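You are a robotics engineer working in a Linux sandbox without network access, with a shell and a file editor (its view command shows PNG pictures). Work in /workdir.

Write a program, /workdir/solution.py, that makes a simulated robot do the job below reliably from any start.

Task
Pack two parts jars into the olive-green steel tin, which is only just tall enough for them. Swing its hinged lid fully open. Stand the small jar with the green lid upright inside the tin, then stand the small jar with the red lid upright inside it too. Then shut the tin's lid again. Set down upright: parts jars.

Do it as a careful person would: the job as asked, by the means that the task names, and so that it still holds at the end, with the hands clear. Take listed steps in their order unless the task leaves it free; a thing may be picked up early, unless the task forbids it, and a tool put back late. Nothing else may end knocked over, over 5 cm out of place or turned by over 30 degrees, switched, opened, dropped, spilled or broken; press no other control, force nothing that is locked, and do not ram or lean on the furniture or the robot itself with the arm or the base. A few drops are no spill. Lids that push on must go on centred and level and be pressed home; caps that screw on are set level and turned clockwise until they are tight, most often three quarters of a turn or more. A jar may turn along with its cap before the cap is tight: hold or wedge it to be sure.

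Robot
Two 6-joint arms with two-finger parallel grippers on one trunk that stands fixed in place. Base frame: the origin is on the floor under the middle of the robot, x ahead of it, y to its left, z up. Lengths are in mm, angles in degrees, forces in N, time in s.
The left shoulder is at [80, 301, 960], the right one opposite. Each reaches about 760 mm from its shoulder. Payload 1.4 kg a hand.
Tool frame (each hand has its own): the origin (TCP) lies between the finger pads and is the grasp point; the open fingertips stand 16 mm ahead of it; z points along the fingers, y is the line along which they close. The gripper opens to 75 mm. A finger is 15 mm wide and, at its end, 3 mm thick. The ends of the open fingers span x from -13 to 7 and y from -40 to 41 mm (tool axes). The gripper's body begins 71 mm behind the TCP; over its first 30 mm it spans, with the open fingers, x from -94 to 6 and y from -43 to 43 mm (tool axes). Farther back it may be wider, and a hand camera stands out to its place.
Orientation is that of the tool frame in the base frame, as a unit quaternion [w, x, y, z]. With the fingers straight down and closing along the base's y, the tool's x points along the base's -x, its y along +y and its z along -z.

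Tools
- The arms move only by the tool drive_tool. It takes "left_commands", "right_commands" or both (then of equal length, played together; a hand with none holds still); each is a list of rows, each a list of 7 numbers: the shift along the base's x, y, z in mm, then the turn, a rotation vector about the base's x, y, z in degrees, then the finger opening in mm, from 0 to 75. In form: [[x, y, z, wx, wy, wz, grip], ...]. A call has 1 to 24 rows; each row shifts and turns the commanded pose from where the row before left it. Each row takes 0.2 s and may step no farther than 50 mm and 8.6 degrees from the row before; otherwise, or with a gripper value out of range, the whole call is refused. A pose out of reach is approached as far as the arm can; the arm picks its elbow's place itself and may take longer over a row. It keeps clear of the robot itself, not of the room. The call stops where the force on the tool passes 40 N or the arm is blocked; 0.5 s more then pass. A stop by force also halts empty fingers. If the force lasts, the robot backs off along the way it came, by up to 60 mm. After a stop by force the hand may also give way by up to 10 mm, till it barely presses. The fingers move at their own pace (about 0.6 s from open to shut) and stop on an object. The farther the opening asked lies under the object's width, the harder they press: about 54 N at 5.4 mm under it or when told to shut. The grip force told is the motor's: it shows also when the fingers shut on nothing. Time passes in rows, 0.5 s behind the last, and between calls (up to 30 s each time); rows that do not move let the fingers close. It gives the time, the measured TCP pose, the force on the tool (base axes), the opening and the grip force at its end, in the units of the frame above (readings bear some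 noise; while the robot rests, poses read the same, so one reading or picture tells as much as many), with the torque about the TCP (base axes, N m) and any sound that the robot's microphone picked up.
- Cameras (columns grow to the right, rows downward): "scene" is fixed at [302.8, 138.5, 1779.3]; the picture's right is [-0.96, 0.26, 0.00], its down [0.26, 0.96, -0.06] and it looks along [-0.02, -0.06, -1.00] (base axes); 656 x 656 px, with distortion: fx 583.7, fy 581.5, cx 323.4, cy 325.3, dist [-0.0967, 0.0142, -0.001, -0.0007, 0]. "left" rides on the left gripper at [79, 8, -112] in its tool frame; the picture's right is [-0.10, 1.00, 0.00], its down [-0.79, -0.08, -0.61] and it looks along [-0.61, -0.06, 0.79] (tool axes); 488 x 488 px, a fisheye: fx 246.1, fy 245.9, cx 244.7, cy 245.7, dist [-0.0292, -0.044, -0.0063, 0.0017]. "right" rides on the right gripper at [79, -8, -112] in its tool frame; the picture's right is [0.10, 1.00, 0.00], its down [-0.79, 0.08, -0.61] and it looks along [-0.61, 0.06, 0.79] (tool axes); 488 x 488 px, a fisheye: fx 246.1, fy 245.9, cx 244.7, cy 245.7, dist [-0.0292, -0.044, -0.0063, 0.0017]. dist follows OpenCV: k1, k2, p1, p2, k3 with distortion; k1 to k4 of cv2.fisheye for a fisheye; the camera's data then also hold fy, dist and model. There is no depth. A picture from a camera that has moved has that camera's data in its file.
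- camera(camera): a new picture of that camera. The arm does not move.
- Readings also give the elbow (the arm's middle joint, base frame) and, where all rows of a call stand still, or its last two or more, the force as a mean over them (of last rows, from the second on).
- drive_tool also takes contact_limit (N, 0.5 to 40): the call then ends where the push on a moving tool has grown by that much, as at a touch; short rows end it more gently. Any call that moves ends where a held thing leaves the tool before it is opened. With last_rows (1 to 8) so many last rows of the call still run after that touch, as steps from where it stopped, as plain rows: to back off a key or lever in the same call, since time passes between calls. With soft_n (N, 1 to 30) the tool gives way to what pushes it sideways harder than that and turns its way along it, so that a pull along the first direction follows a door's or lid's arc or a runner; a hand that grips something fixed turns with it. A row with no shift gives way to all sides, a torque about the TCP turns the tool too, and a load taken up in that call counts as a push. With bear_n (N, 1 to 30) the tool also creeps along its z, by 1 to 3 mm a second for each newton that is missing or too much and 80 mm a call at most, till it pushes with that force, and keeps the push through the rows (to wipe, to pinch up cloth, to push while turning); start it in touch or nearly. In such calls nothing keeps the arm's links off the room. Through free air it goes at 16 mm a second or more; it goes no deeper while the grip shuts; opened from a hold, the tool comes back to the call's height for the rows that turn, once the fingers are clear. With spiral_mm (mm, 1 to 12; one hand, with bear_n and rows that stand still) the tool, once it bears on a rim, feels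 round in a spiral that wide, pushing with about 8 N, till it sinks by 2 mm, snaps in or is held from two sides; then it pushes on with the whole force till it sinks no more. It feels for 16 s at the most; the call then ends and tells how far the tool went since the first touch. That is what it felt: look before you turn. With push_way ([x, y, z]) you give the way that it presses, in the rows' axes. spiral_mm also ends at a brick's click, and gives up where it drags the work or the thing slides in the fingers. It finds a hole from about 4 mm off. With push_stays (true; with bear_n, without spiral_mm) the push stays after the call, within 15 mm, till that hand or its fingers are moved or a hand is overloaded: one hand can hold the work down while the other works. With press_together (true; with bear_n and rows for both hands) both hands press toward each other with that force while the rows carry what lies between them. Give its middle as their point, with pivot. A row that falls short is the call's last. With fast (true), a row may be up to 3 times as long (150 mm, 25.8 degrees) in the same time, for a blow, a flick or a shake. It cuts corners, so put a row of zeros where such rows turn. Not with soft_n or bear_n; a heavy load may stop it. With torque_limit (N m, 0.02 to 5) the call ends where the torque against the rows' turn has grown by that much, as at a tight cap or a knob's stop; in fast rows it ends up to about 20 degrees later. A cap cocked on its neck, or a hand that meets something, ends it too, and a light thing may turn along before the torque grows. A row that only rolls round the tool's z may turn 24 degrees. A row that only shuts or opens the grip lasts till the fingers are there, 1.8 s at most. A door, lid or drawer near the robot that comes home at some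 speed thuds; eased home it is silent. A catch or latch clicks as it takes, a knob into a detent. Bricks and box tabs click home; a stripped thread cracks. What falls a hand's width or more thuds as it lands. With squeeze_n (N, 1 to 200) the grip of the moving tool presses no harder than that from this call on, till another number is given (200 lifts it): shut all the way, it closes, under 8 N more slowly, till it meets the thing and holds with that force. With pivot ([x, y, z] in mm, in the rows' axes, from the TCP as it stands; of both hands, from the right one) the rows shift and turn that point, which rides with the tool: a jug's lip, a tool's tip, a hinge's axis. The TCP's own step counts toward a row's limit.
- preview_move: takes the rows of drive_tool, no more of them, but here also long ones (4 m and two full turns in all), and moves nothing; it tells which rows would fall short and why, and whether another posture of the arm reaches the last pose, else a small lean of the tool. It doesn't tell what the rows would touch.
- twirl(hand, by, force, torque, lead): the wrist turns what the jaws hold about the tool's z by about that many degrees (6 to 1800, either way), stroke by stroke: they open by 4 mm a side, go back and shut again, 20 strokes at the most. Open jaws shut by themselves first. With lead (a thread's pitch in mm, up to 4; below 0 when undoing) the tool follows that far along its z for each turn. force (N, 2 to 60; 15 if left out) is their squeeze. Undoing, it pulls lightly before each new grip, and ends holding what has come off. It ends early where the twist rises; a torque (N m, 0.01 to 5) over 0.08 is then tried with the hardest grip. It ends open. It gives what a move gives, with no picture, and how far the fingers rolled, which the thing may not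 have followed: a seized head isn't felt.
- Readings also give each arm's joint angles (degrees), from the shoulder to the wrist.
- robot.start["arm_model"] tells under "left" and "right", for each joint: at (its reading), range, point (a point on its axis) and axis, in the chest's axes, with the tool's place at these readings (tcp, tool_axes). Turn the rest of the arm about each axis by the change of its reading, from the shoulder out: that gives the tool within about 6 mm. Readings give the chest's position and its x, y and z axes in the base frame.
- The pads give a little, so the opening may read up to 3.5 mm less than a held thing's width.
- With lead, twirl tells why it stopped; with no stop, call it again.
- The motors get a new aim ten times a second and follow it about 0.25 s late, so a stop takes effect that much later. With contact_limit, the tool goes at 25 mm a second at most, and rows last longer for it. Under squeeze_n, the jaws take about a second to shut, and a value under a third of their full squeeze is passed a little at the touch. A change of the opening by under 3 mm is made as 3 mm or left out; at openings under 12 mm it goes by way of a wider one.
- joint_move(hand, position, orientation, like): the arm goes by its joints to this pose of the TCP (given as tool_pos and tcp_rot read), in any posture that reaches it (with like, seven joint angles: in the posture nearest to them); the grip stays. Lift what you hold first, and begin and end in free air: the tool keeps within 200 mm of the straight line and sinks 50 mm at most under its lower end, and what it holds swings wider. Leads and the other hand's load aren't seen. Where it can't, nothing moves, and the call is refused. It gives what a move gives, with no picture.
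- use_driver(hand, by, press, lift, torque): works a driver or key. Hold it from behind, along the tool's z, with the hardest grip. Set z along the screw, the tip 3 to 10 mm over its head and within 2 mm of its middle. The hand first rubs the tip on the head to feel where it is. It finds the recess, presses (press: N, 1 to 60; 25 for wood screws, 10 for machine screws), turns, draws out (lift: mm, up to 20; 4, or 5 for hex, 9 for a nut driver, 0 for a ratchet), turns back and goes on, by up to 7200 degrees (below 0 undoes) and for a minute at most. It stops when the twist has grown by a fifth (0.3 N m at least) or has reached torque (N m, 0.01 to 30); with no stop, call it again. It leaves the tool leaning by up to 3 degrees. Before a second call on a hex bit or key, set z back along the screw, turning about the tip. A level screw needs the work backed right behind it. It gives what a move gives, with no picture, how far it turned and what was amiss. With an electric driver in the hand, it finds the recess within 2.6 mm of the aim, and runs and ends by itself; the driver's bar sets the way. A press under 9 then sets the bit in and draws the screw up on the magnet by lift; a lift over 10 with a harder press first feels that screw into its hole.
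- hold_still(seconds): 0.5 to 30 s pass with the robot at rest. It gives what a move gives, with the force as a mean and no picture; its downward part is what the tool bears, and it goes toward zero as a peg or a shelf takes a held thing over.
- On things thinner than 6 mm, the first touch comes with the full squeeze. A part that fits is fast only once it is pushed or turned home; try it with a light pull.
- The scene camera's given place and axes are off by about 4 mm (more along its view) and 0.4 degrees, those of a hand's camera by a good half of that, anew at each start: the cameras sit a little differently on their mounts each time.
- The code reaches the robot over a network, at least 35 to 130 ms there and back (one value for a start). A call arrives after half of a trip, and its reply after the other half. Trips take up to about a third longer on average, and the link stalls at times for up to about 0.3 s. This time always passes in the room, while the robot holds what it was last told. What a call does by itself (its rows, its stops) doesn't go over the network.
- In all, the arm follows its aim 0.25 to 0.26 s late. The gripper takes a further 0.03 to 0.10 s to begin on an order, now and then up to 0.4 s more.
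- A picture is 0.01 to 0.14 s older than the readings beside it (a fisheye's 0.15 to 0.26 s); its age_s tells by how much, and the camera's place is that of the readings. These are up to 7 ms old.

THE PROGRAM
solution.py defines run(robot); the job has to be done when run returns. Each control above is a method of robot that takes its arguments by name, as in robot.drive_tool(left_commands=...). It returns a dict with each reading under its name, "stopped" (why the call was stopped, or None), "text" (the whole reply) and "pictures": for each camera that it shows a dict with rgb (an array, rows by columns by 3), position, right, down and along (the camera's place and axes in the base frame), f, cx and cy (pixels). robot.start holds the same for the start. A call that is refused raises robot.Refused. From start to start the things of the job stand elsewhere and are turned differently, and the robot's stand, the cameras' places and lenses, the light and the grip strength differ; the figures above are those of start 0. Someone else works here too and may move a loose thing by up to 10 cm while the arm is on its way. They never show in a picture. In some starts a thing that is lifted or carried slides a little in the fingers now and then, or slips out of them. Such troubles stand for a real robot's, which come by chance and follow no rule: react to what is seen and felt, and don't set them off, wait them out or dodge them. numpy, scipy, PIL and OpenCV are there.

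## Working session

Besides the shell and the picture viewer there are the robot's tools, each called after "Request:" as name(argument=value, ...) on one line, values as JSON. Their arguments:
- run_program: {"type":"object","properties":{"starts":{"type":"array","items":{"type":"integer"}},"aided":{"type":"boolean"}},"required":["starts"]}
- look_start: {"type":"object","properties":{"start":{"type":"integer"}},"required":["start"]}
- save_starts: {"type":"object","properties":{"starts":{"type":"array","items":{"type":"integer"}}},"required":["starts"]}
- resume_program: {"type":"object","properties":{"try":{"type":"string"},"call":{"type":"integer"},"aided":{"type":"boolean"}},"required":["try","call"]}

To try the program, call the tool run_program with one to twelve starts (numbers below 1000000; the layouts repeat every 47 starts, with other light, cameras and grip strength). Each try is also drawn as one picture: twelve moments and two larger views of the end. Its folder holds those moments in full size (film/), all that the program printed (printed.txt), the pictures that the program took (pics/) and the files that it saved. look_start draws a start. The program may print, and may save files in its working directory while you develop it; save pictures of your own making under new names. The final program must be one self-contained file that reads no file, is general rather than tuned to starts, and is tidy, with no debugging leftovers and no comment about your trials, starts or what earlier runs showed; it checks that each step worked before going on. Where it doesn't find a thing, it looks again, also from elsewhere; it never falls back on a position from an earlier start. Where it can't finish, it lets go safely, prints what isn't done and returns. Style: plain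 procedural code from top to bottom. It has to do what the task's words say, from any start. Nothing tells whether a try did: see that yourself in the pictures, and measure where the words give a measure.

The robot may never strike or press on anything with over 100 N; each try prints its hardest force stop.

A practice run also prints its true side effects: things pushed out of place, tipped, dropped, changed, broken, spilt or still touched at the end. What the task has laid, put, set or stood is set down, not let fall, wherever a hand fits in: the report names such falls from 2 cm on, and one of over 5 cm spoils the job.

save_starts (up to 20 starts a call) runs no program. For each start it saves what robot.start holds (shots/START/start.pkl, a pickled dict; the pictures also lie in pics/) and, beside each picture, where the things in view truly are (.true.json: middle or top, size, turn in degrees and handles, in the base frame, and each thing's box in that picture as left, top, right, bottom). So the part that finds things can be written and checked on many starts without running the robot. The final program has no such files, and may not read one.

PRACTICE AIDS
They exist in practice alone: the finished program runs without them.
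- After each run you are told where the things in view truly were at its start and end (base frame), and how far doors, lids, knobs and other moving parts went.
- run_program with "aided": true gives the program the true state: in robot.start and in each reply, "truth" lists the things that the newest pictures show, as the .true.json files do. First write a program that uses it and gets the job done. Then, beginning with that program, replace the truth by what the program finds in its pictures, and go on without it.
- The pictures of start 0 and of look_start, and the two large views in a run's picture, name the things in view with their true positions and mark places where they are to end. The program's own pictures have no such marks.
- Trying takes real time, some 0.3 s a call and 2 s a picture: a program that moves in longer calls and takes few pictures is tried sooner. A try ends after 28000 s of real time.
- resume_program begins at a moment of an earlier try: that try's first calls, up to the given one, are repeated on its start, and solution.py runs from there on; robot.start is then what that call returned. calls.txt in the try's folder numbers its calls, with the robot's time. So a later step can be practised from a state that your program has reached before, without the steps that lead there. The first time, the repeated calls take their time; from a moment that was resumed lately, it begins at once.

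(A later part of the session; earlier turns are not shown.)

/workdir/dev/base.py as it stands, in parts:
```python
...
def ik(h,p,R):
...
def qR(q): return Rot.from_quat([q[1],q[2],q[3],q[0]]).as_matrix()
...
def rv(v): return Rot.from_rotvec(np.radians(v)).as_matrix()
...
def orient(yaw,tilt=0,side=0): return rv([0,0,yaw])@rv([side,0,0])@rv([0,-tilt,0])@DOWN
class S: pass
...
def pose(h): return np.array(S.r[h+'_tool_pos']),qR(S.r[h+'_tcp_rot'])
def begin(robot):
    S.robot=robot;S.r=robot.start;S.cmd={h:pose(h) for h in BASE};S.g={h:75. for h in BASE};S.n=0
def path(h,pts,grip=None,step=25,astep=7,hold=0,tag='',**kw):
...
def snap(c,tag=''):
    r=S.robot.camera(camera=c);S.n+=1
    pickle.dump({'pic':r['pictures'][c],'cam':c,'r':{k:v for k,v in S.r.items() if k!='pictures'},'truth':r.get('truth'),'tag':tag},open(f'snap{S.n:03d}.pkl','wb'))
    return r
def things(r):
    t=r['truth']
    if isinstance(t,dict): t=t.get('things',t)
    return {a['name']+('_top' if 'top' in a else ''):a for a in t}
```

Request:
run_program(starts=[33], aided=true)

```text
start 33: the program ran to its end; ended at 19 s after 23 calls; force stops 0; side effects: none; picture: runs/003_start33/film.png
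truly, at the start (base frame, mm): battery tin lid middle [381.0, 65.0, 814.0], turned to -0.0 degrees (shut 0.0, open 100.0); M5 parts jar middle [483.0, -45.0, 777.0], turned -45.0 degrees; M3 parts jar middle [243.0, 196.0, 777.0], turned -45.0 degrees; red jar lid middle [243.0, 196.0, 802.0], turned -45.0 degrees; steel battery tin middle [380.0, 71.0, 781.0], turned 4.0 degrees; green jar lid middle [483.0, -45.0, 802.0], turned -45.0 degrees; radio throttle stick middle [501.0, 297.0, 811.0], turned to -25.0 degrees (shut -25.0, open 25.0); parts dish middle [412.0, 344.0, 762.0], turned -45.0 degrees; radio yaw gimbal middle [509.0, 305.0, 788.0], turned to 0.0 degrees (shut -25.0, open 25.0); circuit board middle [350.0, 392.0, 756.0], turned -53.0 degrees; radio power button middle [539.0, 270.0, 792.0], slid to -0.0 (shut 0.0, open 2.0); radio pitch stick middle [574.0, 240.0, 814.0], turned to -0.0 degrees (shut -25.0, open 25.0); radio controller middle [543.0, 275.0, 774.0], turned -45.0 degrees; radio roll gimbal middle [574.0, 240.0, 788.0], turned to 0.0 degrees (shut -25.0, open 25.0); circuit board middle [297.0, 445.0, 756.0], turned -39.0 degrees; blue jar lid middle [575.0, -108.0, 802.0], turned -45.0 degrees
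truly, at the end (base frame, mm): battery tin lid middle [381.0, 65.0, 814.0], turned to -0.0 degrees (shut 0.0, open 100.0); M5 parts jar middle [483.0, -45.0, 777.0], turned -45.0 degrees; M3 parts jar middle [243.0, 196.0, 777.0], turned -45.0 degrees; steel battery tin middle [380.0, 71.0, 781.0], turned 4.0 degrees; red jar lid middle [243.0, 196.0, 802.0], turned -45.0 degrees; green jar lid middle [483.0, -45.0, 802.0], turned -45.0 degrees; radio throttle stick middle [501.0, 297.0, 811.0], turned to -25.0 degrees (shut -25.0, open 25.0); radio pitch stick middle [574.0, 240.0, 814.0], turned to -0.0 degrees (shut -25.0, open 25.0); radio power button middle [539.0, 270.0, 792.0], slid to -0.0 (shut 0.0, open 2.0); radio yaw gimbal middle [509.0, 305.0, 788.0], turned to 0.0 degrees (shut -25.0, open 25.0); radio controller middle [543.0, 275.0, 774.0], turned -45.0 degrees; radio roll gimbal middle [574.0, 240.0, 788.0], turned to 0.0 degrees (shut -25.0, open 25.0); parts dish middle [412.0, 344.0, 762.0], turned -45.0 degrees; battery checker middle [612.0, 117.0, 766.0], turned 45.0 degrees; radio arm switch middle [524.0, 337.0, 803.0], turned to -20.0 degrees (shut -20.0, open 20.0); blue jar lid middle [575.0, -108.0, 802.0], turned -45.0 degrees
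truly, parts that move: battery tin lid turns from 0 (shut) to 100 (open) degrees: -0 at the start, -0 to -0 on the way, -0 at the end; radio throttle stick turns from -25 (shut) to 25 (open) degrees: -25 at the start, -25 to -25 on the way, -25 at the end; radio yaw gimbal turns from -25 (shut) to 25 (open) degrees: 0 at the start, 0 to 0 on the way, 0 at the end; radio power button slides from 0 (shut) to 2 (open) mm: -0 at the start, -0 to -0 on the way, -0 at the end; radio pitch stick turns from -25 (shut) to 25 (open) degrees: -0 at the start, -0 to -0 on the way, -0 at the end; radio roll gimbal turns from -25 (shut) to 25 (open) degrees: 0 at the start, 0 to 0 on the way, 0 at the end; radio arm switch turns from -20 (shut) to 20 (open) degrees: -20 at the start, -20 to -20 on the way, -20 at the end
-2.5] rot [ 0.4  0.6 -0.6] F [-0.3 -0.8 -1.5] w 0.0 26.9 q [32.6, 34.1, 0.0, 85.0, 61.7, 90.0, 35.5]
{'battery tin lid': (-0.0, [381.0, 65.0, 814.0], None, None), 'steel battery tin': (None, [380.0, 71.0, 781.0], 4.0, 0)}
arc        t=16.0 cmd [379.6  81.3 901.5] err [-16.4  22.7   0.7] rot [ 0.  -0.2 -0.5] F [ 3.3 -3.4  0. ] w 0.0 27.1 q [29.2, 29.3, 0.0, 85.3, 65.3, 90.1, 32.2]
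{'battery tin lid': (-0.0, [381.0, 65.0, 814.0], None, None), 'steel battery tin': (None, [380.0, 71.0, 781.0], 4.0, 0)}
open       t=17.7 cmd [379.6  81.3 901.5] err [-16.7  22.9   0.7] rot [ 0.  -0.1 -0.5] F [ 3.1 -1.9  0.1] w 20.0 0.1 q [29.2, 29.3, 0.0, 85.3, 65.3, 90.1, 32.2]
t: 17.7
left_tool_pos: [362.9, 104.2, 902.2]
left_tcp_rot: [0.001, -0.026, 1.0, 0.0]
left_force: [3.1, -1.9, 0.1]
left_mean force: [2.91, -2.2, 0.48]
left_moment: [-0.02, -0.03, 0.02]
left_width: 20.0
left_gripper_force: 0.1
left_joint angles: [29.2, 29.3, 0.0, 85.3, 65.3, 90.1, 32.2]
left_elbow: [190.1, 226.9, 1190.0]
right_tool_pos: [258.4, -278.8, 1032.4]
right_tcp_rot: [0.004, 0.163, 0.987, -0.001]
right_force: [2.0, -0.1, 2.0]
right_mean force: [2.12, 0.83, 1.23]
right_moment: [-0.01, 0.0, -0.06]
right_width: 75.1
right_gripper_force: 0.0
right_joint angles: [1.8, -6.3, 0.0, 98.4, 87.4, 90.2, 20.6]
right_elbow: [50.9, -299.9, 1222.1]
left joints allow a turn about the tool's z of: [160.0, -80.0]
chest position: [-0.1, -0.1, 959.9]
chest axes: [[1.0, 0.0, 0.0], [0.0, 1.0, 0.0], [0.0, 0.0, 1.0]]
up         t=18.9 cmd [379.6  81.3 961.5] err [-19.7  24.7  -2. ] rot [ 0.4  0.7 -0.6] F [-4.   1.6 -3.4] w 20.0 0.1 q [29.2, 28.3, 0.0, 74.0, 78.6, 90.1, 32.1]
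t: 18.9
left_tool_pos: [359.9, 106.0, 959.5]
left_tcp_rot: [-0.006, -0.025, 1.0, 0.004]
left_force: [-4.0, 1.6, -3.4]
left_moment: [-0.01, -0.06, -0.02]
left_width: 20.0
left_gripper_force: 0.1
left_joint angles: [29.2, 28.3, 0.0, 74.0, 78.6, 90.1, 32.1]
left_elbow: [187.1, 229.0, 1193.2]
right_tool_pos: [258.4, -278.8, 1032.4]
right_tcp_rot: [0.004, 0.163, 0.987, -0.001]
right_force: [1.6, 0.9, 1.8]
right_moment: [-0.03, -0.04, -0.02]
right_width: 75.1
right_gripper_force: 0.0
right_joint angles: [1.8, -6.3, 0.0, 98.5, 87.4, 90.2, 20.6]
right_elbow: [50.9, -299.9, 1222.1]
left joints allow a turn about the tool's z of: [160.0, -80.0]
chest position: [-0.1, -0.1, 959.9]
chest axes: [[1.0, 0.0, 0.0], [0.0, 1.0, 0.0], [0.0, 0.0, 1.0]]
{'battery tin lid': (-0.0, [381.0, 65.0, 814.0], None, None), 'steel battery tin': (None, [380.0, 71.0, 781.0], 4.0, 0)}
```

```bash
cd /workdir; ls runs/003_start33 runs/003_start33/pics; head -c 6000 runs/003_start33/printed.txt; cat runs/003_start33/calls.txt | cut -c1-200
```

```text
runs/003_start33:
calls.txt
film
film.png
pics
printed.txt
snap001.pkl
snap002.pkl
snap003.pkl
snap004.pkl
snap005.pkl
snap006.pkl
snap007.pkl
snap008.pkl
snap009.pkl
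snap010.pkl
snap011.pkl
snap012.pkl
solution.py

runs/003_start33/pics:
000_left.json
000_left.png
000_right.json
000_right.png
000_scene.json
000_scene.png
003_left.json
003_left.png
005_left.json
005_left.png
008_left.json
008_left.png
010_scene.json
010_scene.png
012_left.json
012_left.png
015_left.json
015_left.png
017_scene.json
017_scene.png
018_left.json
018_left.png
020_scene.json
020_scene.png
021_left.json
021_left.png
024_scene.json
024_scene.png
025_left.json
025_left.png
<class 'list'> [{'name': 'battery tin lid', 'centre': [381.0, 65.0, 814.0], 'handles': [[382.0, 41.0, 834.0]], 'moves': 'turns', 'axis': [-1.0, -0.06, 0.0], 'pivot': [377.0, 128.0, 813.0], 'now': -0.0, 'shut_open': [0.0, 100.0]}, {'name': 'M5 parts jar', 'centre': [483.0, -45.0, 777.0], 'size': [46.0, 46.0, 54.0],
{'name': 'battery tin lid', 'centre': [381.0, 65.0, 814.0], 'handles': [[382.0, 41.0, 834.0]], 'moves': 'turns', 'axis': [-1.0, -0.06, 0.0], 'pivot': [377.0, 128.0, 813.0], 'now': -0.0, 'shut_open': [0.0, 100.0]}
park       t=2.0 cmd [ 250. -420. 1050.] err [  9.2 141.1 -17.3] rot [-0.3 -0.5 11.1] F [2.6 1.  2.9] w 75.1 0.1 q [1.8, -6.3, 0.0, 98.3, 87.3, 90.2, 20.7]
t: 2.0
left_tool_pos: [289.6, 168.1, 1011.5]
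left_tcp_rot: [0.002, 0.001, 1.0, 0.002]
left_force: [0.4, -0.3, -0.3]
left_moment: [0.0, -0.01, -0.01]
left_width: 75.1
left_gripper_force: 0.0
left_joint angles: [25.9, 7.1, 0.0, 89.8, 83.0, 90.3, 25.8]
left_elbow: [107.0, 277.0, 1221.9]
right_tool_pos: [259.2, -278.9, 1032.7]
right_tcp_rot: [0.005, 0.164, 0.986, -0.001]
right_force: [2.6, 1.0, 2.9]
right_moment: [0.01, -0.02, -0.04]
right_width: 75.1
right_gripper_force: 0.1
right_joint angles: [1.8, -6.3, 0.0, 98.3, 87.3, 90.2, 20.7]
right_elbow: [50.9, -299.9, 1222.1]
right hand out of reach, approached as far as the arm can: row 7 (row 7: joint 4 at its end (1 is at the shoulder); short by 28.0 mm and 2.0 degrees)
right joints allow a turn about the tool's z of: [30.0, -80.0]
chest position: [-0.1, -0.1, 959.9]
chest axes: [[1.0, 0.0, 0.0], [0.0, 1.0, 0.0], [0.0, 0.0, 1.0]]
dict_keys(['stopped', 'text', 't', 'left_tool_pos', 'left_tcp_rot', 'left_force', 'left_moment', 'left_width', 'left_gripper_force', 'left_joint angles', 'left_elbow', 'right_tool_pos', 'right_tcp_rot', 'right_force', 'right_moment', 'right_width', 'right_gripper_force', 'right_joint angles', 'right_elbow', 'right hand out of reach, approached as far as the arm can', "right joints allow a turn about the tool's z of", 'chest position', 'chest axes', 'truth', 'pictures']) dict_keys([])
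above      t=3.7 cmd [382.  41. 984.] err [-18.6  26.8   6.2] rot [-0.2 -0.6 -0.7] F [-4.9  4.3 -2.8] w 75.1 0.0 q [33.6, 34.0, 0.0, 57.9, 87.5, 90.1, 36.3]
(array([-33.6,  33.9,  58. ,  87.5,   0.1, -36.3]), np.float64(37.98145437724105))
above      t=4.9 cmd [382.  41. 924.] err [-16.9  25.3   3.4] rot [ 0.1 -0.1 -0.8] F [ 5.  -2.8  1.6] w 75.1 0.0 q [33.6, 33.7, 0.0, 72.7, 73.5, 90.1, 36.4]
(array([-33.6,  33.8,  72.6,  73.6,   0.2, -36.3]), np.float64(66.53281733834979))
above      t=6.0 cmd [382.  41. 874.] err [-15.7  24.7  11.1] rot [-0.5 -1.  -0.7] F [ 2.6 -1.   2.1] w 75.1 0.0 q [33.6, 34.2, 0.0, 81.4, 63.2, 90.1, 36.4]
(array([-33.6,  34.2,  81.5,  63.1,   0.1, -36.3]), np.float64(87.45505993743359))
taken dict_keys(['stopped', 'text', 'taken', 'truth', 'pictures'])
still      t=7.5 cmd [382.  41. 874.] err [-16.2  24.4  10.8] rot [-0.4 -0.9 -0.7] F [ 0.5 -0.5  1.8] w 75.1 0.1 q [33.7, 34.2, 0.0, 81.5, 63.2, 90.1, 36.4]
down       t=8.7 cmd [382.  41. 846.] err [-16.2  24.3  10.2] rot [-0.4 -0.7 -0.6] F [ 0.7 -0.1  2.2] w 40.0 0.0 q [33.6, 36.3, 0.0, 85.0, 57.8, 90.0, 36.4]
shut       t=12.7 cmd [382.  41. 846.] err [-16.8  25.2   7.2] rot [-0.3 -0.6 -0.6] F [ 0.6 -0.7  1.4] w 0.0 26.4 q [33.6, 36.3, 0.0, 85.7, 57.3, 90.0, 36.4]
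arc        t=14.3 cmd [381.3  53.4 874.5] err [-21.4  25.   -2.5] rot [ 0.4  0.6 -0.6] F [-0.3 -0.8 -1.5] w 0.0 26.9 q [32.6, 34.1, 0.0, 85.0, 61.7, 90.0, 35.5]
{'battery tin lid': (-0.0, [381.0, 65.0, 814.0], None, None), 'steel battery tin': (None, [380.0, 71.0, 781.0], 4.0, 0)}
arc        t=16.0 cmd [379.6  81.3 901.5] err [-16.4  22.7   0.7] rot [ 0.  -0.2 -0.5] F [ 3.3 -3.4  0. ] w 0.0 27.1 q [29.2, 29.3, 0.0, 85.3, 65.3, 90.1, 32.2]
{'battery tin lid': (-0.0, [381.0, 65.0, 814.0], None, None), 'steel battery tin': (None, [380.0, 71.0, 781.0], 4.0, 0)}
open       t=17.7 cmd [379.6  81.3 901.5] err [-16.7  22.9   0.7] rot [ 0.  -0.1 -0.5] F [ 3.1 -1.9  0.1] w 20.0 0.1 q [29.2, 29.3, 0.0, 85.3, 65.3, 90.1, 32.2]
t: 17.7
left_tool_pos: [362.9, 104.2, 902.2]
left_tcp_rot: [0.001, -0.026, 1.0, 0.0]
left_force: [3.1, -1.9, 0.1]
left_mean force: [2.91, -2.2, 0.48]
left_moment: [-0.02, -0.03, 0.02]
left_width: 20.0
left_gripper_force: 0.1
left_joint angles: [29.2, 29.3, 0.0, 85.3, 65.3, 90.1, 32.2]
left_elbow: [190.1, 226.9, 1190.0]
right_tool_pos: [258.4, -278.8, 1032.4]
right_tcp_rot: [0.004, 0.163, 0.987, -0.001]
right_force: [2.0, -0.1, 2.0]
right_mean force: [2.12, 0.83, 1.23]
right_moment: [-0.01, 0.0, -0.06]
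right_width: 75.1
right_gripper_force: 0.0
right_joint angles: [1.8, -6.3, 0.0, 98.4, 87.4, 90.2, 20.6]
right_elbow: [50.9, -299.9, 1222.1]
left joints allow a turn about the tool's z of: [160.0, -80.0]
chest position: [-0.1, -0.1, 959.9]
chest axes: [[1.0, 0.0, 0.0], [0.0, 1.0, 0.0], [0.0, 0.0, 1.0]]
up         t=18.9 cmd [379.6  81.3 961.5] err [-19.7  24.7  -2. ] rot [ 0.4  0.7 -0.6] F [-4.   1.6 -3.4] w 20.0 0.1 q [29.2, 28.3, 0.0, 74.0, 78.6, 90.1, 32.1]
t: 18.9
left_tool_pos: [359.9, 106.0, 959.5]
left_tcp_rot: [-0.006, -0.025, 1.0, 0.004]
left_force: [-4.0, 1.6, -3.4]
left_moment: [-0.01, -0.06, -0.02]
left_width: 20.0
left_gripper_force: 0.1
left_joint angles: [29.2, 28.3, 0.0, 74.0, 78.6, 90.1, 32.1]
left_elbow: [187.1, 229.0, 1193.2]
right_tool_pos: [258.4, -278.8, 1032.4]
right_tcp_rot: [0.004, 0.163, 0.987, -0.001]
right_force: [1.6, 0.9, 1.8]
right_moment: [-0.03, -0.04, -0.02]
right_width: 75.1
right_gripper_force: 0.0
right_joint angles: [1.8, -6.3, 0.0, 98.5, 87.4, 90.2, 20.6]
right_elbow: [50.9, -299.9, 1222.1]
left joints allow a turn about the tool's z of: [160.0, -80.0]
chest position: [-0.1, -0.1, 959.9]
chest axes: [[1.0, 0.0, 0.0], [0.0, 1.0, 0.0], [0.0, 0.0, 1.0]]
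{'battery tin lid': (-0.0, [381.0, 65.0, 814.0], None, None), 'steel battery tin': (None, [380.0, 71.0, 781.0], 4.0, 0)}
1 2.0 s drive_tool
2 3.7 s drive_tool
3 3.8 s camera
4 4.9 s drive_tool
5 5.0 s camera
6 6.0 s drive_tool
7 6.1 s camera
8 7.5 s drive_tool
9 7.5 s camera
10 8.7 s drive_tool
11 8.7 s camera
12 12.7 s drive_tool
13 12.7 s camera
14 14.3 s drive_tool
15 14.3 s camera
16 14.5 s camera
17 16.0 s drive_tool
18 16.1 s camera
19 16.1 s camera
20 17.7 s drive_tool
21 18.9 s drive_tool
22 18.9 s camera
23 19.0 s camera
```

```bash
cd /workdir; cat > dev/mont.py <<'E'
import sys,cv2,numpy as np
out=sys.argv[1];cols=int(sys.argv[2]);sz=int(sys.argv[3]);ims=[]
for f in sys.argv[4:]:
    i=cv2.imread(f);i=cv2.resize(i,(sz,int(sz*i.shape[0]/i.shape[1])),interpolation=cv2.INTER_CUBIC if sz>i.shape[1] else cv2.INTER_AREA)
    cv2.putText(i,f.split('/')[-1],(2,12),0,0.45,(0,255,255),1);ims.append(i)
while len(ims)%cols: ims.append(ims[0]*0)
cv2.imwrite(out,np.vstack([np.hstack(ims[i:i+cols]) for i in range(0,len(ims),cols)]))
E
cd runs/003_start33/pics; python3 /workdir/dev/mont.py /workdir/dev/h.png 2 700 003_left.png 005_left.png 012_left.png 015_left.png
```

```text
(no output)
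```

View /workdir/dev/h.png

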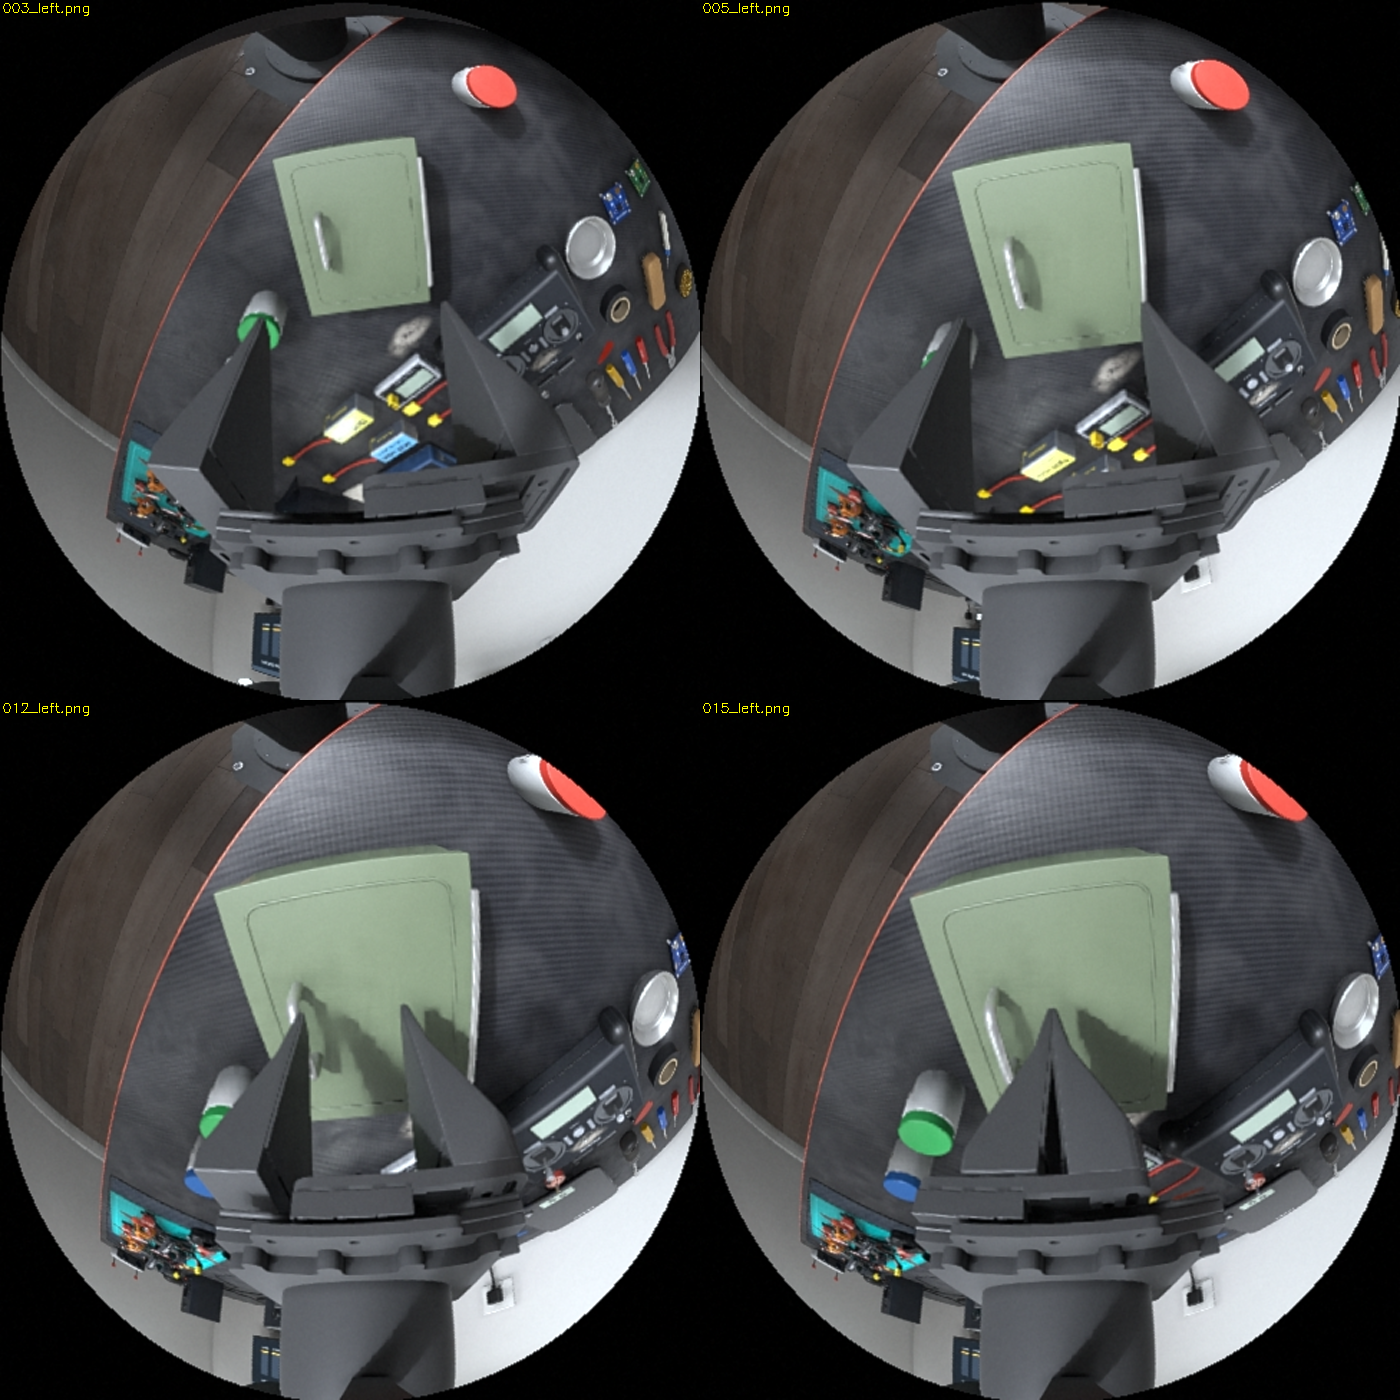

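```bash
cd /workdir; cat > dev/e1.py <<'E'
def tr(r): print('   TRUTH',{k:(v.get('now'),v.get('centre'),v.get('yaw'),v.get('tilt')) for k,v in things(r).items() if 'tin' in k})
def fix(h,p,R,n=2):
    for i in range(n):
        pm,Rm=pose(h);e=p-pm
        if np.linalg.norm(e)<1.5:break
        path(h,[(S.cmd[h][0]+e,S.cmd[h][1])],tag='fix')
def run(robot):
    begin(robot)
    T=things(robot.start);L=T['battery tin lid']
    piv=np.array(L['pivot']);hd=np.array(L['handles'][0]);ax=np.array(L['axis']);ax/=np.linalg.norm(ax)
    r=path('right',[([300,-380,1000],orient(-30,10))],step=40,tag='park')
    h='left'
    yaw=np.degrees(np.arctan2(ax[1],ax[0]));yaw=(yaw+90)%180-90
    R=orient(yaw)
    for dz in (90,40):
        path(h,[(hd+[0,0,dz],R)],tag='above');fix(h,hd+[0,0,dz],R)
        r=snap(h)
    snap('scene')
    path(h,[(S.cmd[h][0]-[0,0,32],R)],grip=40,step=10,tag='down');fix(h,hd+[0,0,8],R);snap(h)
    path(h,[],grip=0,hold=5,squeeze_n=10,tag='shut');snap(h)
    def arc(a): return piv+rv(ax*a)@(hd-piv)+[0,0,8]
    for a0,a1 in ((0,20),(20,45)):
        path(h,[(arc(a),R) for a in np.linspace(a0,a1,6)[1:]],tag='arc');tr(snap('scene'));snap(h)
    r=path(h,[],grip=14,hold=3,tag='open');print(r['text']);tr(snap('scene'))
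    r=path(h,[],grip=30,hold=3,tag='open');print(r['text']);tr(snap('scene'))
    r=path(h,[(arc(45)+[0,0,40],R)],tag='up');print(r['text'])
    tr(snap('scene'));snap(h)
E
cat dev/base.py dev/e1.py > solution.py
```

```text
(no output)
```

Request:
run_program(starts=[33], aided=true)

```text
start 33: the program ran to its end; ended at 21 s after 27 calls; force stops 0; side effects: none; picture: runs/004_start33/film.png
truly, at the start (base frame, mm): battery tin lid middle [381.0, 65.0, 814.0], turned to -0.0 degrees (shut 0.0, open 100.0); M5 parts jar middle [483.0, -45.0, 777.0], turned -45.0 degrees; M3 parts jar middle [243.0, 196.0, 777.0], turned -45.0 degrees; red jar lid middle [243.0, 196.0, 802.0], turned -45.0 degrees; steel battery tin middle [380.0, 71.0, 781.0], turned 4.0 degrees; green jar lid middle [483.0, -45.0, 802.0], turned -45.0 degrees; radio throttle stick middle [501.0, 297.0, 811.0], turned to -25.0 degrees (shut -25.0, open 25.0); parts dish middle [412.0, 344.0, 762.0], turned -45.0 degrees; radio yaw gimbal middle [509.0, 305.0, 788.0], turned to 0.0 degrees (shut -25.0, open 25.0); circuit board middle [350.0, 392.0, 756.0], turned -53.0 degrees; radio power button middle [539.0, 270.0, 792.0], slid to -0.0 (shut 0.0, open 2.0); radio pitch stick middle [574.0, 240.0, 814.0], turned to -0.0 degrees (shut -25.0, open 25.0); radio controller middle [543.0, 275.0, 774.0], turned -45.0 degrees; radio roll gimbal middle [574.0, 240.0, 788.0], turned to 0.0 degrees (shut -25.0, open 25.0); circuit board middle [297.0, 445.0, 756.0], turned -39.0 degrees; blue jar lid middle [575.0, -108.0, 802.0], turned -45.0 degrees
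truly, at the end (base frame, mm): battery tin lid middle [382.0, 66.0, 814.0], turned to -0.0 degrees (shut 0.0, open 100.0); M5 parts jar middle [483.0, -45.0, 777.0], turned -45.0 degrees; M3 parts jar middle [243.0, 196.0, 777.0], turned -45.0 degrees; steel battery tin middle [382.0, 72.0, 781.0], turned 1.0 degrees; green jar lid middle [483.0, -45.0, 802.0], turned -45.0 degrees; red jar lid middle [243.0, 196.0, 802.0], turned -45.0 degrees; radio throttle stick middle [501.0, 297.0, 811.0], turned to -25.0 degrees (shut -25.0, open 25.0); radio pitch stick middle [574.0, 240.0, 814.0], turned to -0.0 degrees (shut -25.0, open 25.0); radio power button middle [539.0, 270.0, 792.0], slid to -0.0 (shut 0.0, open 2.0); radio roll gimbal middle [574.0, 240.0, 788.0], turned to 0.0 degrees (shut -25.0, open 25.0); radio controller middle [543.0, 275.0, 774.0], turned -45.0 degrees; battery checker middle [612.0, 117.0, 766.0], turned 45.0 degrees; radio yaw gimbal middle [509.0, 305.0, 788.0], turned to 0.0 degrees (shut -25.0, open 25.0); blue jar lid middle [575.0, -108.0, 802.0], turned -45.0 degrees; M2 parts jar middle [575.0, -108.0, 777.0], turned -45.0 degrees; parts dish middle [412.0, 344.0, 762.0], turned -45.0 degrees
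truly, parts that move: battery tin lid turns from 0 (shut) to 100 (open) degrees: -0 at the start, -0 to 41.2 on the way, -0 at the end; radio throttle stick turns from -25 (shut) to 25 (open) degrees: -25 at the start, -25 to -25 on the way, -25 at the end; radio yaw gimbal turns from -25 (shut) to 25 (open) degrees: 0 at the start, 0 to 0 on the way, 0 at the end; radio power button slides from 0 (shut) to 2 (open) mm: -0 at the start, -0 to -0 on the way, -0 at the end; radio pitch stick turns from -25 (shut) to 25 (open) degrees: -0 at the start, -0 to -0 on the way, -0 at the end; radio roll gimbal turns from -25 (shut) to 25 (open) degrees: 0 at the start, 0 to 0 on the way, 0 at the end
.2, 71.1, 92.3, 11.1]
right_elbow: [60.9, -299.9, 1223.1]
left joints allow a turn about the tool's z of: [160.0, -80.0]
chest position: [-0.1, -0.1, 959.9]
chest axes: [[1.0, 0.0, 0.0], [0.0, 1.0, 0.0], [0.0, 0.0, 1.0]]
   TRUTH {'battery tin lid': (38.1, [382.0, 80.0, 852.0], None, None), 'steel battery tin': (None, [382.0, 72.0, 781.0], 1.0, 0)}
open       t=20.1 cmd [379.6  81.3 897.5] err [-1.1 -2.1 -4. ] rot [ 0.2  0.6 -0.2] F [ 1.5 -2.1 -0.8] w 29.9 0.0 q [31.0, 36.3, 0.0, 76.4, 67.8, 89.9, 34.2]
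t: 20.1
left_tool_pos: [378.5, 79.2, 893.5]
left_tcp_rot: [-0.005, -0.028, 1.0, 0.002]
left_force: [1.5, -2.1, -0.8]
left_mean force: [2.81, -2.1, -0.87]
left_moment: [-0.04, -0.01, 0.03]
left_width: 29.9
left_gripper_force: 0.0
left_joint angles: [31.0, 36.3, 0.0, 76.4, 67.8, 89.9, 34.2]
left_elbow: [211.1, 209.0, 1173.1]
right_tool_pos: [298.1, -379.4, 999.5]
right_tcp_rot: [0.084, 0.259, 0.962, -0.026]
right_force: [-2.0, 1.0, -0.2]
right_mean force: [-1.38, 0.95, -0.73]
right_moment: [-0.03, 0.06, -0.05]
right_width: 75.1
right_gripper_force: 0.1
right_joint angles: [-18.8, -4.1, 0.0, 103.2, 71.1, 92.3, 11.1]
right_elbow: [60.9, -299.9, 1223.1]
left joints allow a turn about the tool's z of: [160.0, -80.0]
chest position: [-0.1, -0.1, 959.9]
chest axes: [[1.0, 0.0, 0.0], [0.0, 1.0, 0.0], [0.0, 0.0, 1.0]]
heard: thud
   TRUTH {'battery tin lid': (-0.0, [382.0, 66.0, 814.0], None, None), 'steel battery tin': (None, [382.0, 72.0, 781.0], 1.0, 0)}
up         t=21.1 cmd [379.6  81.3 937.5] err [-1.7 -1.2 -7.2] rot [ 0.5  1.2 -0.2] F [-1.4  0.5 -2.7] w 29.9 0.2 q [31.0, 35.9, 0.0, 68.8, 76.5, 89.9, 34.2]
t: 21.1
left_tool_pos: [377.9, 80.1, 930.3]
left_tcp_rot: [-0.01, -0.028, 1.0, 0.005]
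left_force: [-1.4, 0.5, -2.7]
left_moment: [-0.04, 0.01, 0.0]
left_width: 29.9
left_gripper_force: 0.2
left_joint angles: [31.0, 35.9, 0.0, 68.8, 76.5, 89.9, 34.2]
left_elbow: [210.1, 209.9, 1173.8]
right_tool_pos: [298.1, -379.4, 999.5]
right_tcp_rot: [0.084, 0.259, 0.962, -0.026]
right_force: [-0.9, 1.2, -1.2]
right_moment: [-0.02, 0.05, -0.05]
right_width: 75.1
right_gripper_force: 0.1
right_joint angles: [-18.8, -4.1, 0.0, 103.2, 71.1, 92.3, 11.1]
right_elbow: [60.9, -299.9, 1223.1]
left joints allow a turn about the tool's z of: [160.0, -80.0]
chest position: [-0.1, -0.1, 959.9]
chest axes: [[1.0, 0.0, 0.0], [0.0, 1.0, 0.0], [0.0, 0.0, 1.0]]
   TRUTH {'battery tin lid': (-0.0, [382.0, 66.0, 814.0], None, None), 'steel battery tin': (None, [382.0, 72.0, 781.0], 1.0, 0)}
```

```bash
cd /workdir; grep -E "cmd|TRUTH|heard" runs/004_start33/printed.txt | cut -c1-200; cd runs/004_start33/pics; ls *left.png;  python3 /workdir/dev/mont.py /workdir/dev/h.png 2 600 $(ls *left.png | tail -5 | head -4)
```

```text
park       t=2.4 cmd [ 300. -380. 1000.] err [-2.3  1.2 -1.1] rot [-0.3  0.3 -0.2] F [-4.6  2.6 -3.3] w 75.1 0.1 q [-18.7, -4.1, 0.0, 103.3, 71.1, 92.4, 11.2]
above      t=4.5 cmd [382.  41. 924.] err [0.1 2.3 2.1] rot [-0.1 -0.2 -0.1] F [-7.3  6.3 -2.3] w 75.1 0.0 q [34.8, 40.9, 0.0, 61.3, 77.6, 90.1, 38.1]
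fix        t=5.3 cmd [381.9  38.7 921.9] err [0.  1.9 2.5] rot [-0.1 -0.2 -0.1] F [-5.7  4.5 -1.4] w 75.1 0.1 q [35.1, 41.3, 0.0, 61.0, 77.5, 90.0, 38.3]
above      t=6.3 cmd [382.  41. 874.] err [ 2.4 -0.8  6.7] rot [-0.3 -0.6  0. ] F [ 5.3 -3.9  2.2] w 75.1 0.0 q [34.9, 41.9, 0.0, 69.9, 67.5, 90.0, 38.4]
fix        t=7.1 cmd [379.6  41.8 867.3] err [ 1.2 -0.9  3.9] rot [-0.2 -0.4 -0.1] F [ 5.6 -1.8  1.3] w 75.1 0.0 q [35.2, 41.9, 0.0, 72.1, 65.6, 90.0, 38.4]
fix        t=7.8 cmd [380.8  41.9 870.1] err [-0.6  0.4  1.2] rot [ 0.   0.  -0.1] F [-3.6  3.1 -0.8] w 75.1 0.1 q [35.1, 41.9, 0.0, 72.1, 66.0, 90.0, 38.4]
down       t=9.3 cmd [380.8  41.9 838.1] err [ 2.1 -1.   6.5] rot [-0.4 -0.7  0. ] F [0.7 0.6 2.4] w 40.0 0.1 q [35.0, 43.3, 0.0, 75.9, 60.0, 90.0, 38.4]
fix        t=10.1 cmd [379.9  42.  835.5] err [ 1.8 -1.   6.8] rot [-0.3 -0.6  0. ] F [-0.8 -0.1  0.5] w 40.0 0.0 q [35.1, 43.3, 0.0, 76.4, 59.6, 90.0, 38.4]
shut       t=13.9 cmd [379.9  42.  835.5] err [ 1.1 -1.2  2.2] rot [-0.5 -0.1  0. ] F [ 0.2 -1.6  0.5] w 5.8 8.1 q [35.0, 43.8, 0.0, 76.7, 59.1, 89.7, 38.5]
arc        t=15.5 cmd [381.3  53.4 870.5] err [-0.5 -2.4 -8.9] rot [0.1 0.5 0.1] F [-1.5 -0.5 -4. ] w 5.8 7.9 q [33.9, 41.8, 0.0, 74.6, 64.0, 89.8, 37.5]
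   TRUTH {'battery tin lid': (15.5, [382.0, 68.0, 830.0], None, None), 'steel battery tin': (None, [382.0, 72.0, 781.0], 1.0, 0)}
arc        t=17.2 cmd [379.6  81.3 897.5] err [ 1.1 -3.7 -5.5] rot [-0.1  0.3 -0.1] F [ 1.5 -1.9 -1.1] w 5.8 8.5 q [31.0, 36.6, 0.0, 76.3, 67.3, 89.7, 34.2]
   TRUTH {'battery tin lid': (41.2, [381.0, 82.0, 855.0], None, None), 'steel battery tin': (None, [382.0, 72.0, 781.0], 1.0, 0)}
open       t=18.6 cmd [379.6  81.3 897.5] err [ 0.7 -3.7 -5.4] rot [-0.2  0.5 -0.2] F [ 2.7 -2.1 -0.9] w 13.9 0.0 q [31.0, 36.6, 0.0, 76.3, 67.4, 89.7, 34.2]
   TRUTH {'battery tin lid': (38.1, [382.0, 80.0, 852.0], None, None), 'steel battery tin': (None, [382.0, 72.0, 781.0], 1.0, 0)}
open       t=20.1 cmd [379.6  81.3 897.5] err [-1.1 -2.1 -4. ] rot [ 0.2  0.6 -0.2] F [ 1.5 -2.1 -0.8] w 29.9 0.0 q [31.0, 36.3, 0.0, 76.4, 67.8, 89.9, 34.2]
heard: thud
   TRUTH {'battery tin lid': (-0.0, [382.0, 66.0, 814.0], None, None), 'steel battery tin': (None, [382.0, 72.0, 781.0], 1.0, 0)}
up         t=21.1 cmd [379.6  81.3 937.5] err [-1.7 -1.2 -7.2] rot [ 0.5  1.2 -0.2] F [-1.4  0.5 -2.7] w 29.9 0.2 q [31.0, 35.9, 0.0, 68.8, 76.5, 89.9, 34.2]
   TRUTH {'battery tin lid': (-0.0, [382.0, 66.0, 814.0], None, None), 'steel battery tin': (None, [382.0, 72.0, 781.0], 1.0, 0)}
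000_left.png
005_left.png
009_left.png
013_left.png
016_left.png
019_left.png
022_left.png
029_left.png
```

View /workdir/dev/h.png

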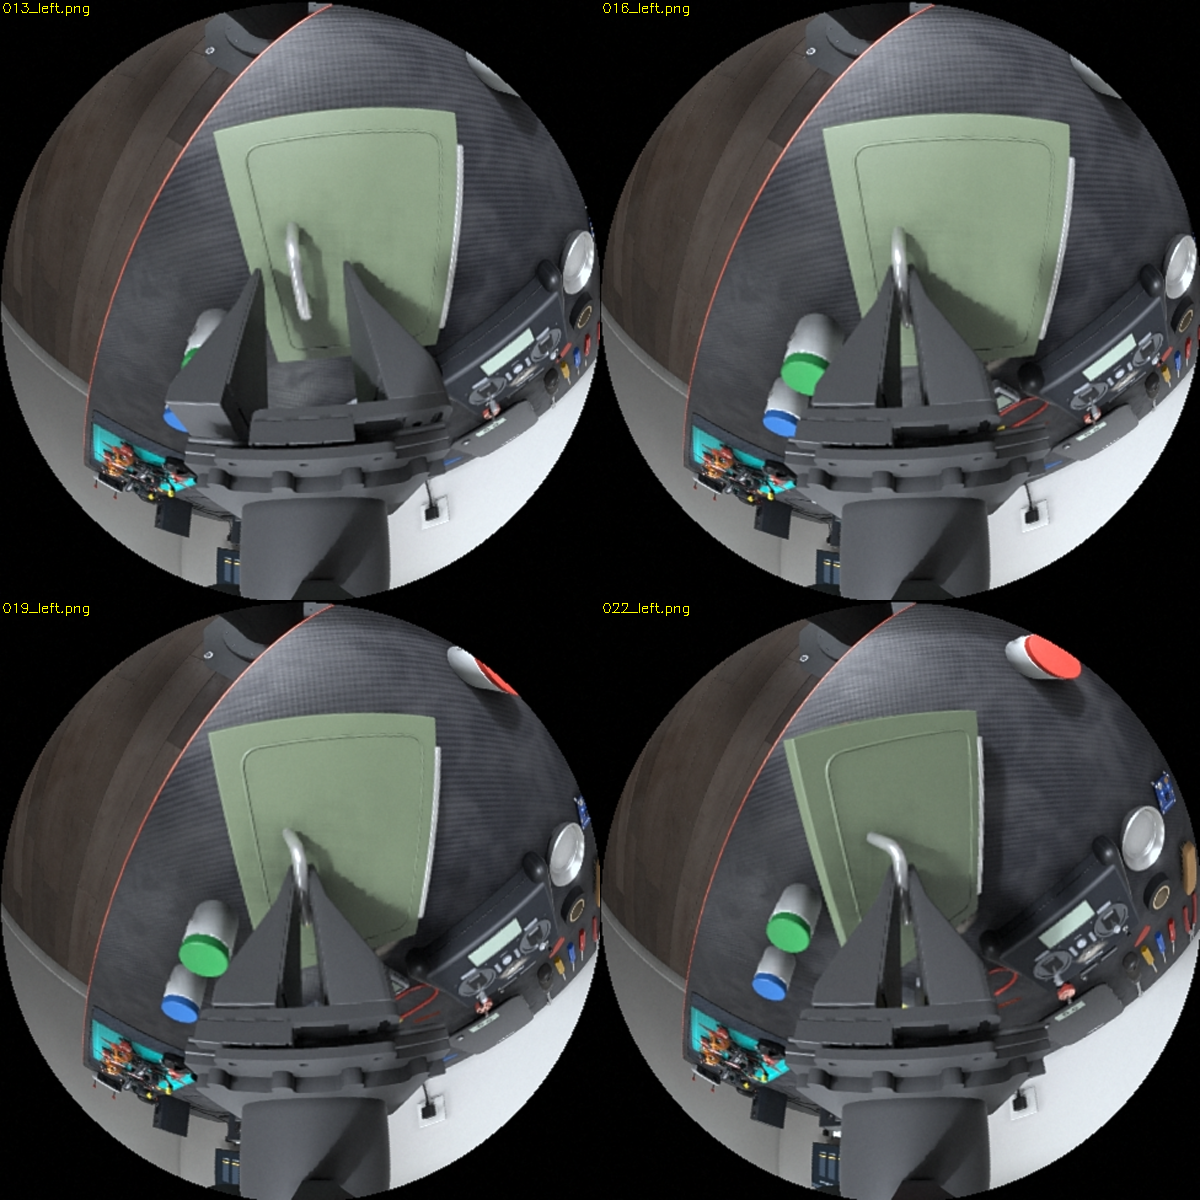

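```bash
cd /workdir; cat > dev/cam.py <<'E'
import numpy as np,cv2,pickle
def camR(p): 
    R=np.array([p['right'],p['down'],p['along']],float).T
    u,s,vt=np.linalg.svd(R);return u@vt
def projc(p,X):
    X=np.asarray(X,float);k=np.array(p['dist'],float)
    if p['model']=='fisheye':
        r=np.hypot(X[...,0],X[...,1])+1e-9;t=np.arctan2(r,X[...,2]);t2=t*t
        s=t*(1+t2*(k[0]+t2*(k[1]+t2*(k[2]+t2*k[3]))))/r;a,b=X[...,0]*s,X[...,1]*s
    else:
        x,y=X[...,0]/X[...,2],X[...,1]/X[...,2];r2=x*x+y*y;s=1+r2*(k[0]+r2*(k[1]+r2*k[4]))
        a=x*s+2*k[2]*x*y+k[3]*(r2+2*x*x);b=y*s+k[2]*(r2+2*y*y)+2*k[3]*x*y
    return np.stack([p['f']*a+p['cx'],p['fy']*b+p['cy']],-1)
def proj(p,X): return projc(p,(np.asarray(X,float)-p['position'])@camR(p))
def rayc(p,uv):
    uv=np.asarray(uv,float);a=(uv[...,0]-p['cx'])/p['f'];b=(uv[...,1]-p['cy'])/p['fy'];k=np.array(p['dist'],float)
    if p['model']=='fisheye':
        d=np.hypot(a,b)+1e-9;T=np.linspace(0,1.4,500);t2=T*T;D=T*(1+t2*(k[0]+t2*(k[1]+t2*(k[2]+t2*k[3]))));D=np.maximum.accumulate(D)
        t=np.interp(d,D,T);return np.stack([a/d*np.sin(t),b/d*np.sin(t),np.cos(t)],-1)
    x,y=a,b
    for i in range(8):
        r2=x*x+y*y;s=1+r2*(k[0]+r2*(k[1]+r2*k[4]))
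        x,y=(a-2*k[2]*x*y-k[3]*(r2+2*x*x))/s,(b-k[2]*(r2+2*y*y)-2*k[3]*x*y)/s
    v=np.stack([x,y,np.ones_like(x)],-1);return v/np.linalg.norm(v,axis=-1,keepdims=True)
def ray(p,uv): return rayc(p,uv)@camR(p).T
E
cat > dev/t1.py <<'E'
import sys;sys.path.insert(0,'dev')
from cam import *;from base import *
# rectify hand view onto tool plane x=6 ; and scene view of start 24 onto finger's plane
d=pickle.load(open('runs/003_start33/snap001.pkl','rb'));p=d['pic'];tp=np.array(d['r']['left_tool_pos']);R=qR(d['r']['left_tcp_rot'])
print((p['position']-tp)@R)
sc=4
Y,Z=np.meshgrid(np.arange(-90,90,1/sc),np.arange(-110,30,1/sc))
X=np.stack([0*Y+6.5,Y,Z],-1)@R.T+tp
uv=proj(p,X).astype(np.float32);a=cv2.remap(p['rgb'],uv[...,0],uv[...,1],cv2.INTER_CUBIC)
a=(255*(a/255.)**0.6).astype(np.uint8)
def grid(a,x0,y0):
    for v in range(-200,200,10):
        x=(v-x0)*sc;y=(v-y0)*sc
        if 0<=x<a.shape[1]: a[::3,x]=(255,255,0) if v%50 else (255,0,0)
        if 0<=y<a.shape[0]: a[y,::3]=(255,255,0) if v%50 else (255,0,0)
grid(a,-90,-110)
d=pickle.load(open('shots/24/start.pkl','rb'));p=d['pictures']['scene'];tp=np.array(d['left_tool_pos']);R=qR(d['left_tcp_rot'])
Xg,Z=np.meshgrid(np.arange(-120,110,1/sc),np.arange(-110,30,1/sc))
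X=np.stack([Xg,0*Xg+40,Z],-1)@R.T+tp
uv=proj(p,X).astype(np.float32);b=cv2.remap(p['rgb'],uv[...,0],uv[...,1],cv2.INTER_CUBIC);b=(255*(b/255.)**0.6).astype(np.uint8);grid(b,-120,-110)
cv2.imwrite('dev/h.png',np.hstack([a,b])[:,:,::-1])
E
python3 dev/t1.py
```

```text
[  79.9    8.5 -112.1]
```

View /workdir/dev/h.png

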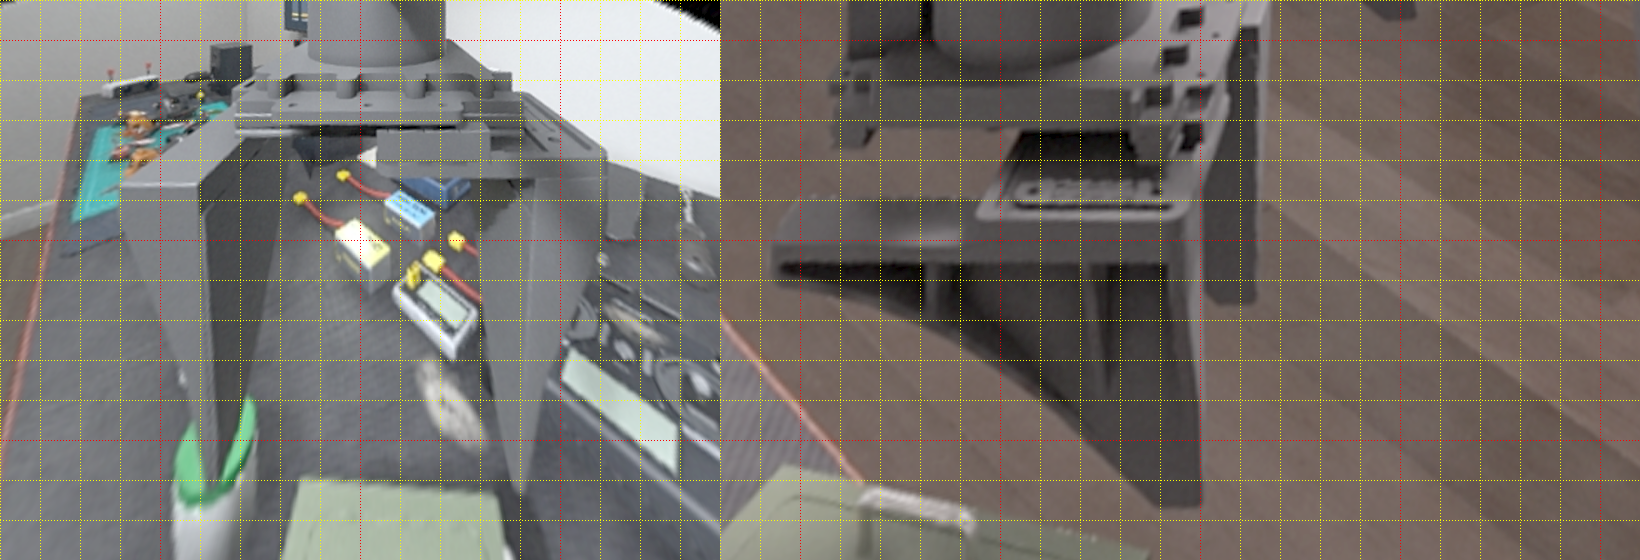

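```bash
cd /workdir; cat > dev/e1.py <<'E'
def tr(r): print('   TRUTH',{k:(v.get('now'),v.get('centre'),v.get('yaw'),v.get('tilt')) for k,v in things(r).items() if 'tin' in k})
def fix(h,p,R,n=2):
    for i in range(n):
        pm,Rm=pose(h);e=p-pm
        if np.linalg.norm(e)<1.5:break
        path(h,[(S.cmd[h][0]+e,S.cmd[h][1])],tag='fix')
def run(robot):
    begin(robot)
    T=things(robot.start);L=T['battery tin lid']
    piv=np.array(L['pivot']);hd=np.array(L['handles'][0]);ax=np.array(L['axis']);ax/=np.linalg.norm(ax)
    r=path('right',[([300,-380,1000],orient(-30,10))],step=40,tag='park')
    h='left'
    yaw=np.degrees(np.arctan2(ax[1],ax[0]));yaw=(yaw+90)%180-90-3
    R=orient(yaw)
    for dz in (90,40):
        path(h,[(hd+[0,0,dz],R)],tag='above');fix(h,hd+[0,0,dz],R)
    path(h,[(S.cmd[h][0]-[0,0,36],R)],grip=40,step=10,tag='down');fix(h,hd+[0,0,6],R);snap(h)
    path(h,[],grip=0,hold=2,squeeze_n=10,tag='shut');snap(h)
    def arc(a):
        Ra=rv(ax*a*0.3)@R
        return piv+rv(ax*a)@(hd-piv)+[0,0,3]-Ra[:,2]*4,Ra
    for a0,a1 in ((0,60),(60,68),(68,74),(74,80),(80,86),(86,92),(92,100)):
        path(h,[arc(a) for a in np.linspace(a0,a1,1+(a1-a0)//6)[1:]],tag='arc');tr(snap(h))
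        r=path(h,[],grip=20,hold=6,tag='open');tr(snap(h));print(r.get('heard'))
        if a1<100:path(h,[],grip=0,hold=2,squeeze_n=10,tag='shut')
    p,Ra=arc(100)
    r=path(h,[(p-Ra[:,2]*45,Ra)],tag='up');tr(snap(h));tr(snap('scene'))
    r=path(h,[([300,330,1000],orient(0,10))],tag='park',grip=75);tr(snap(h));tr(snap('scene'))
    h='right';c=np.array(T['steel battery tin']['centre'])
    for d,yw,t in (([0,-60,160],90,25),([0,-30,120],90,10),([-20,-20,130],20,10),([0,-20,110],0,0),([0,-20,130],45,20),([-90,-80,100],45,40)):
        print(ik(h,c+d,orient(yw,t)))
        path(h,[(c+d,orient(yw,t))],tag='look');tr(snap(h));snap('scene')
E
cat dev/base.py dev/e1.py > solution.py
```

```text
(no output)
```

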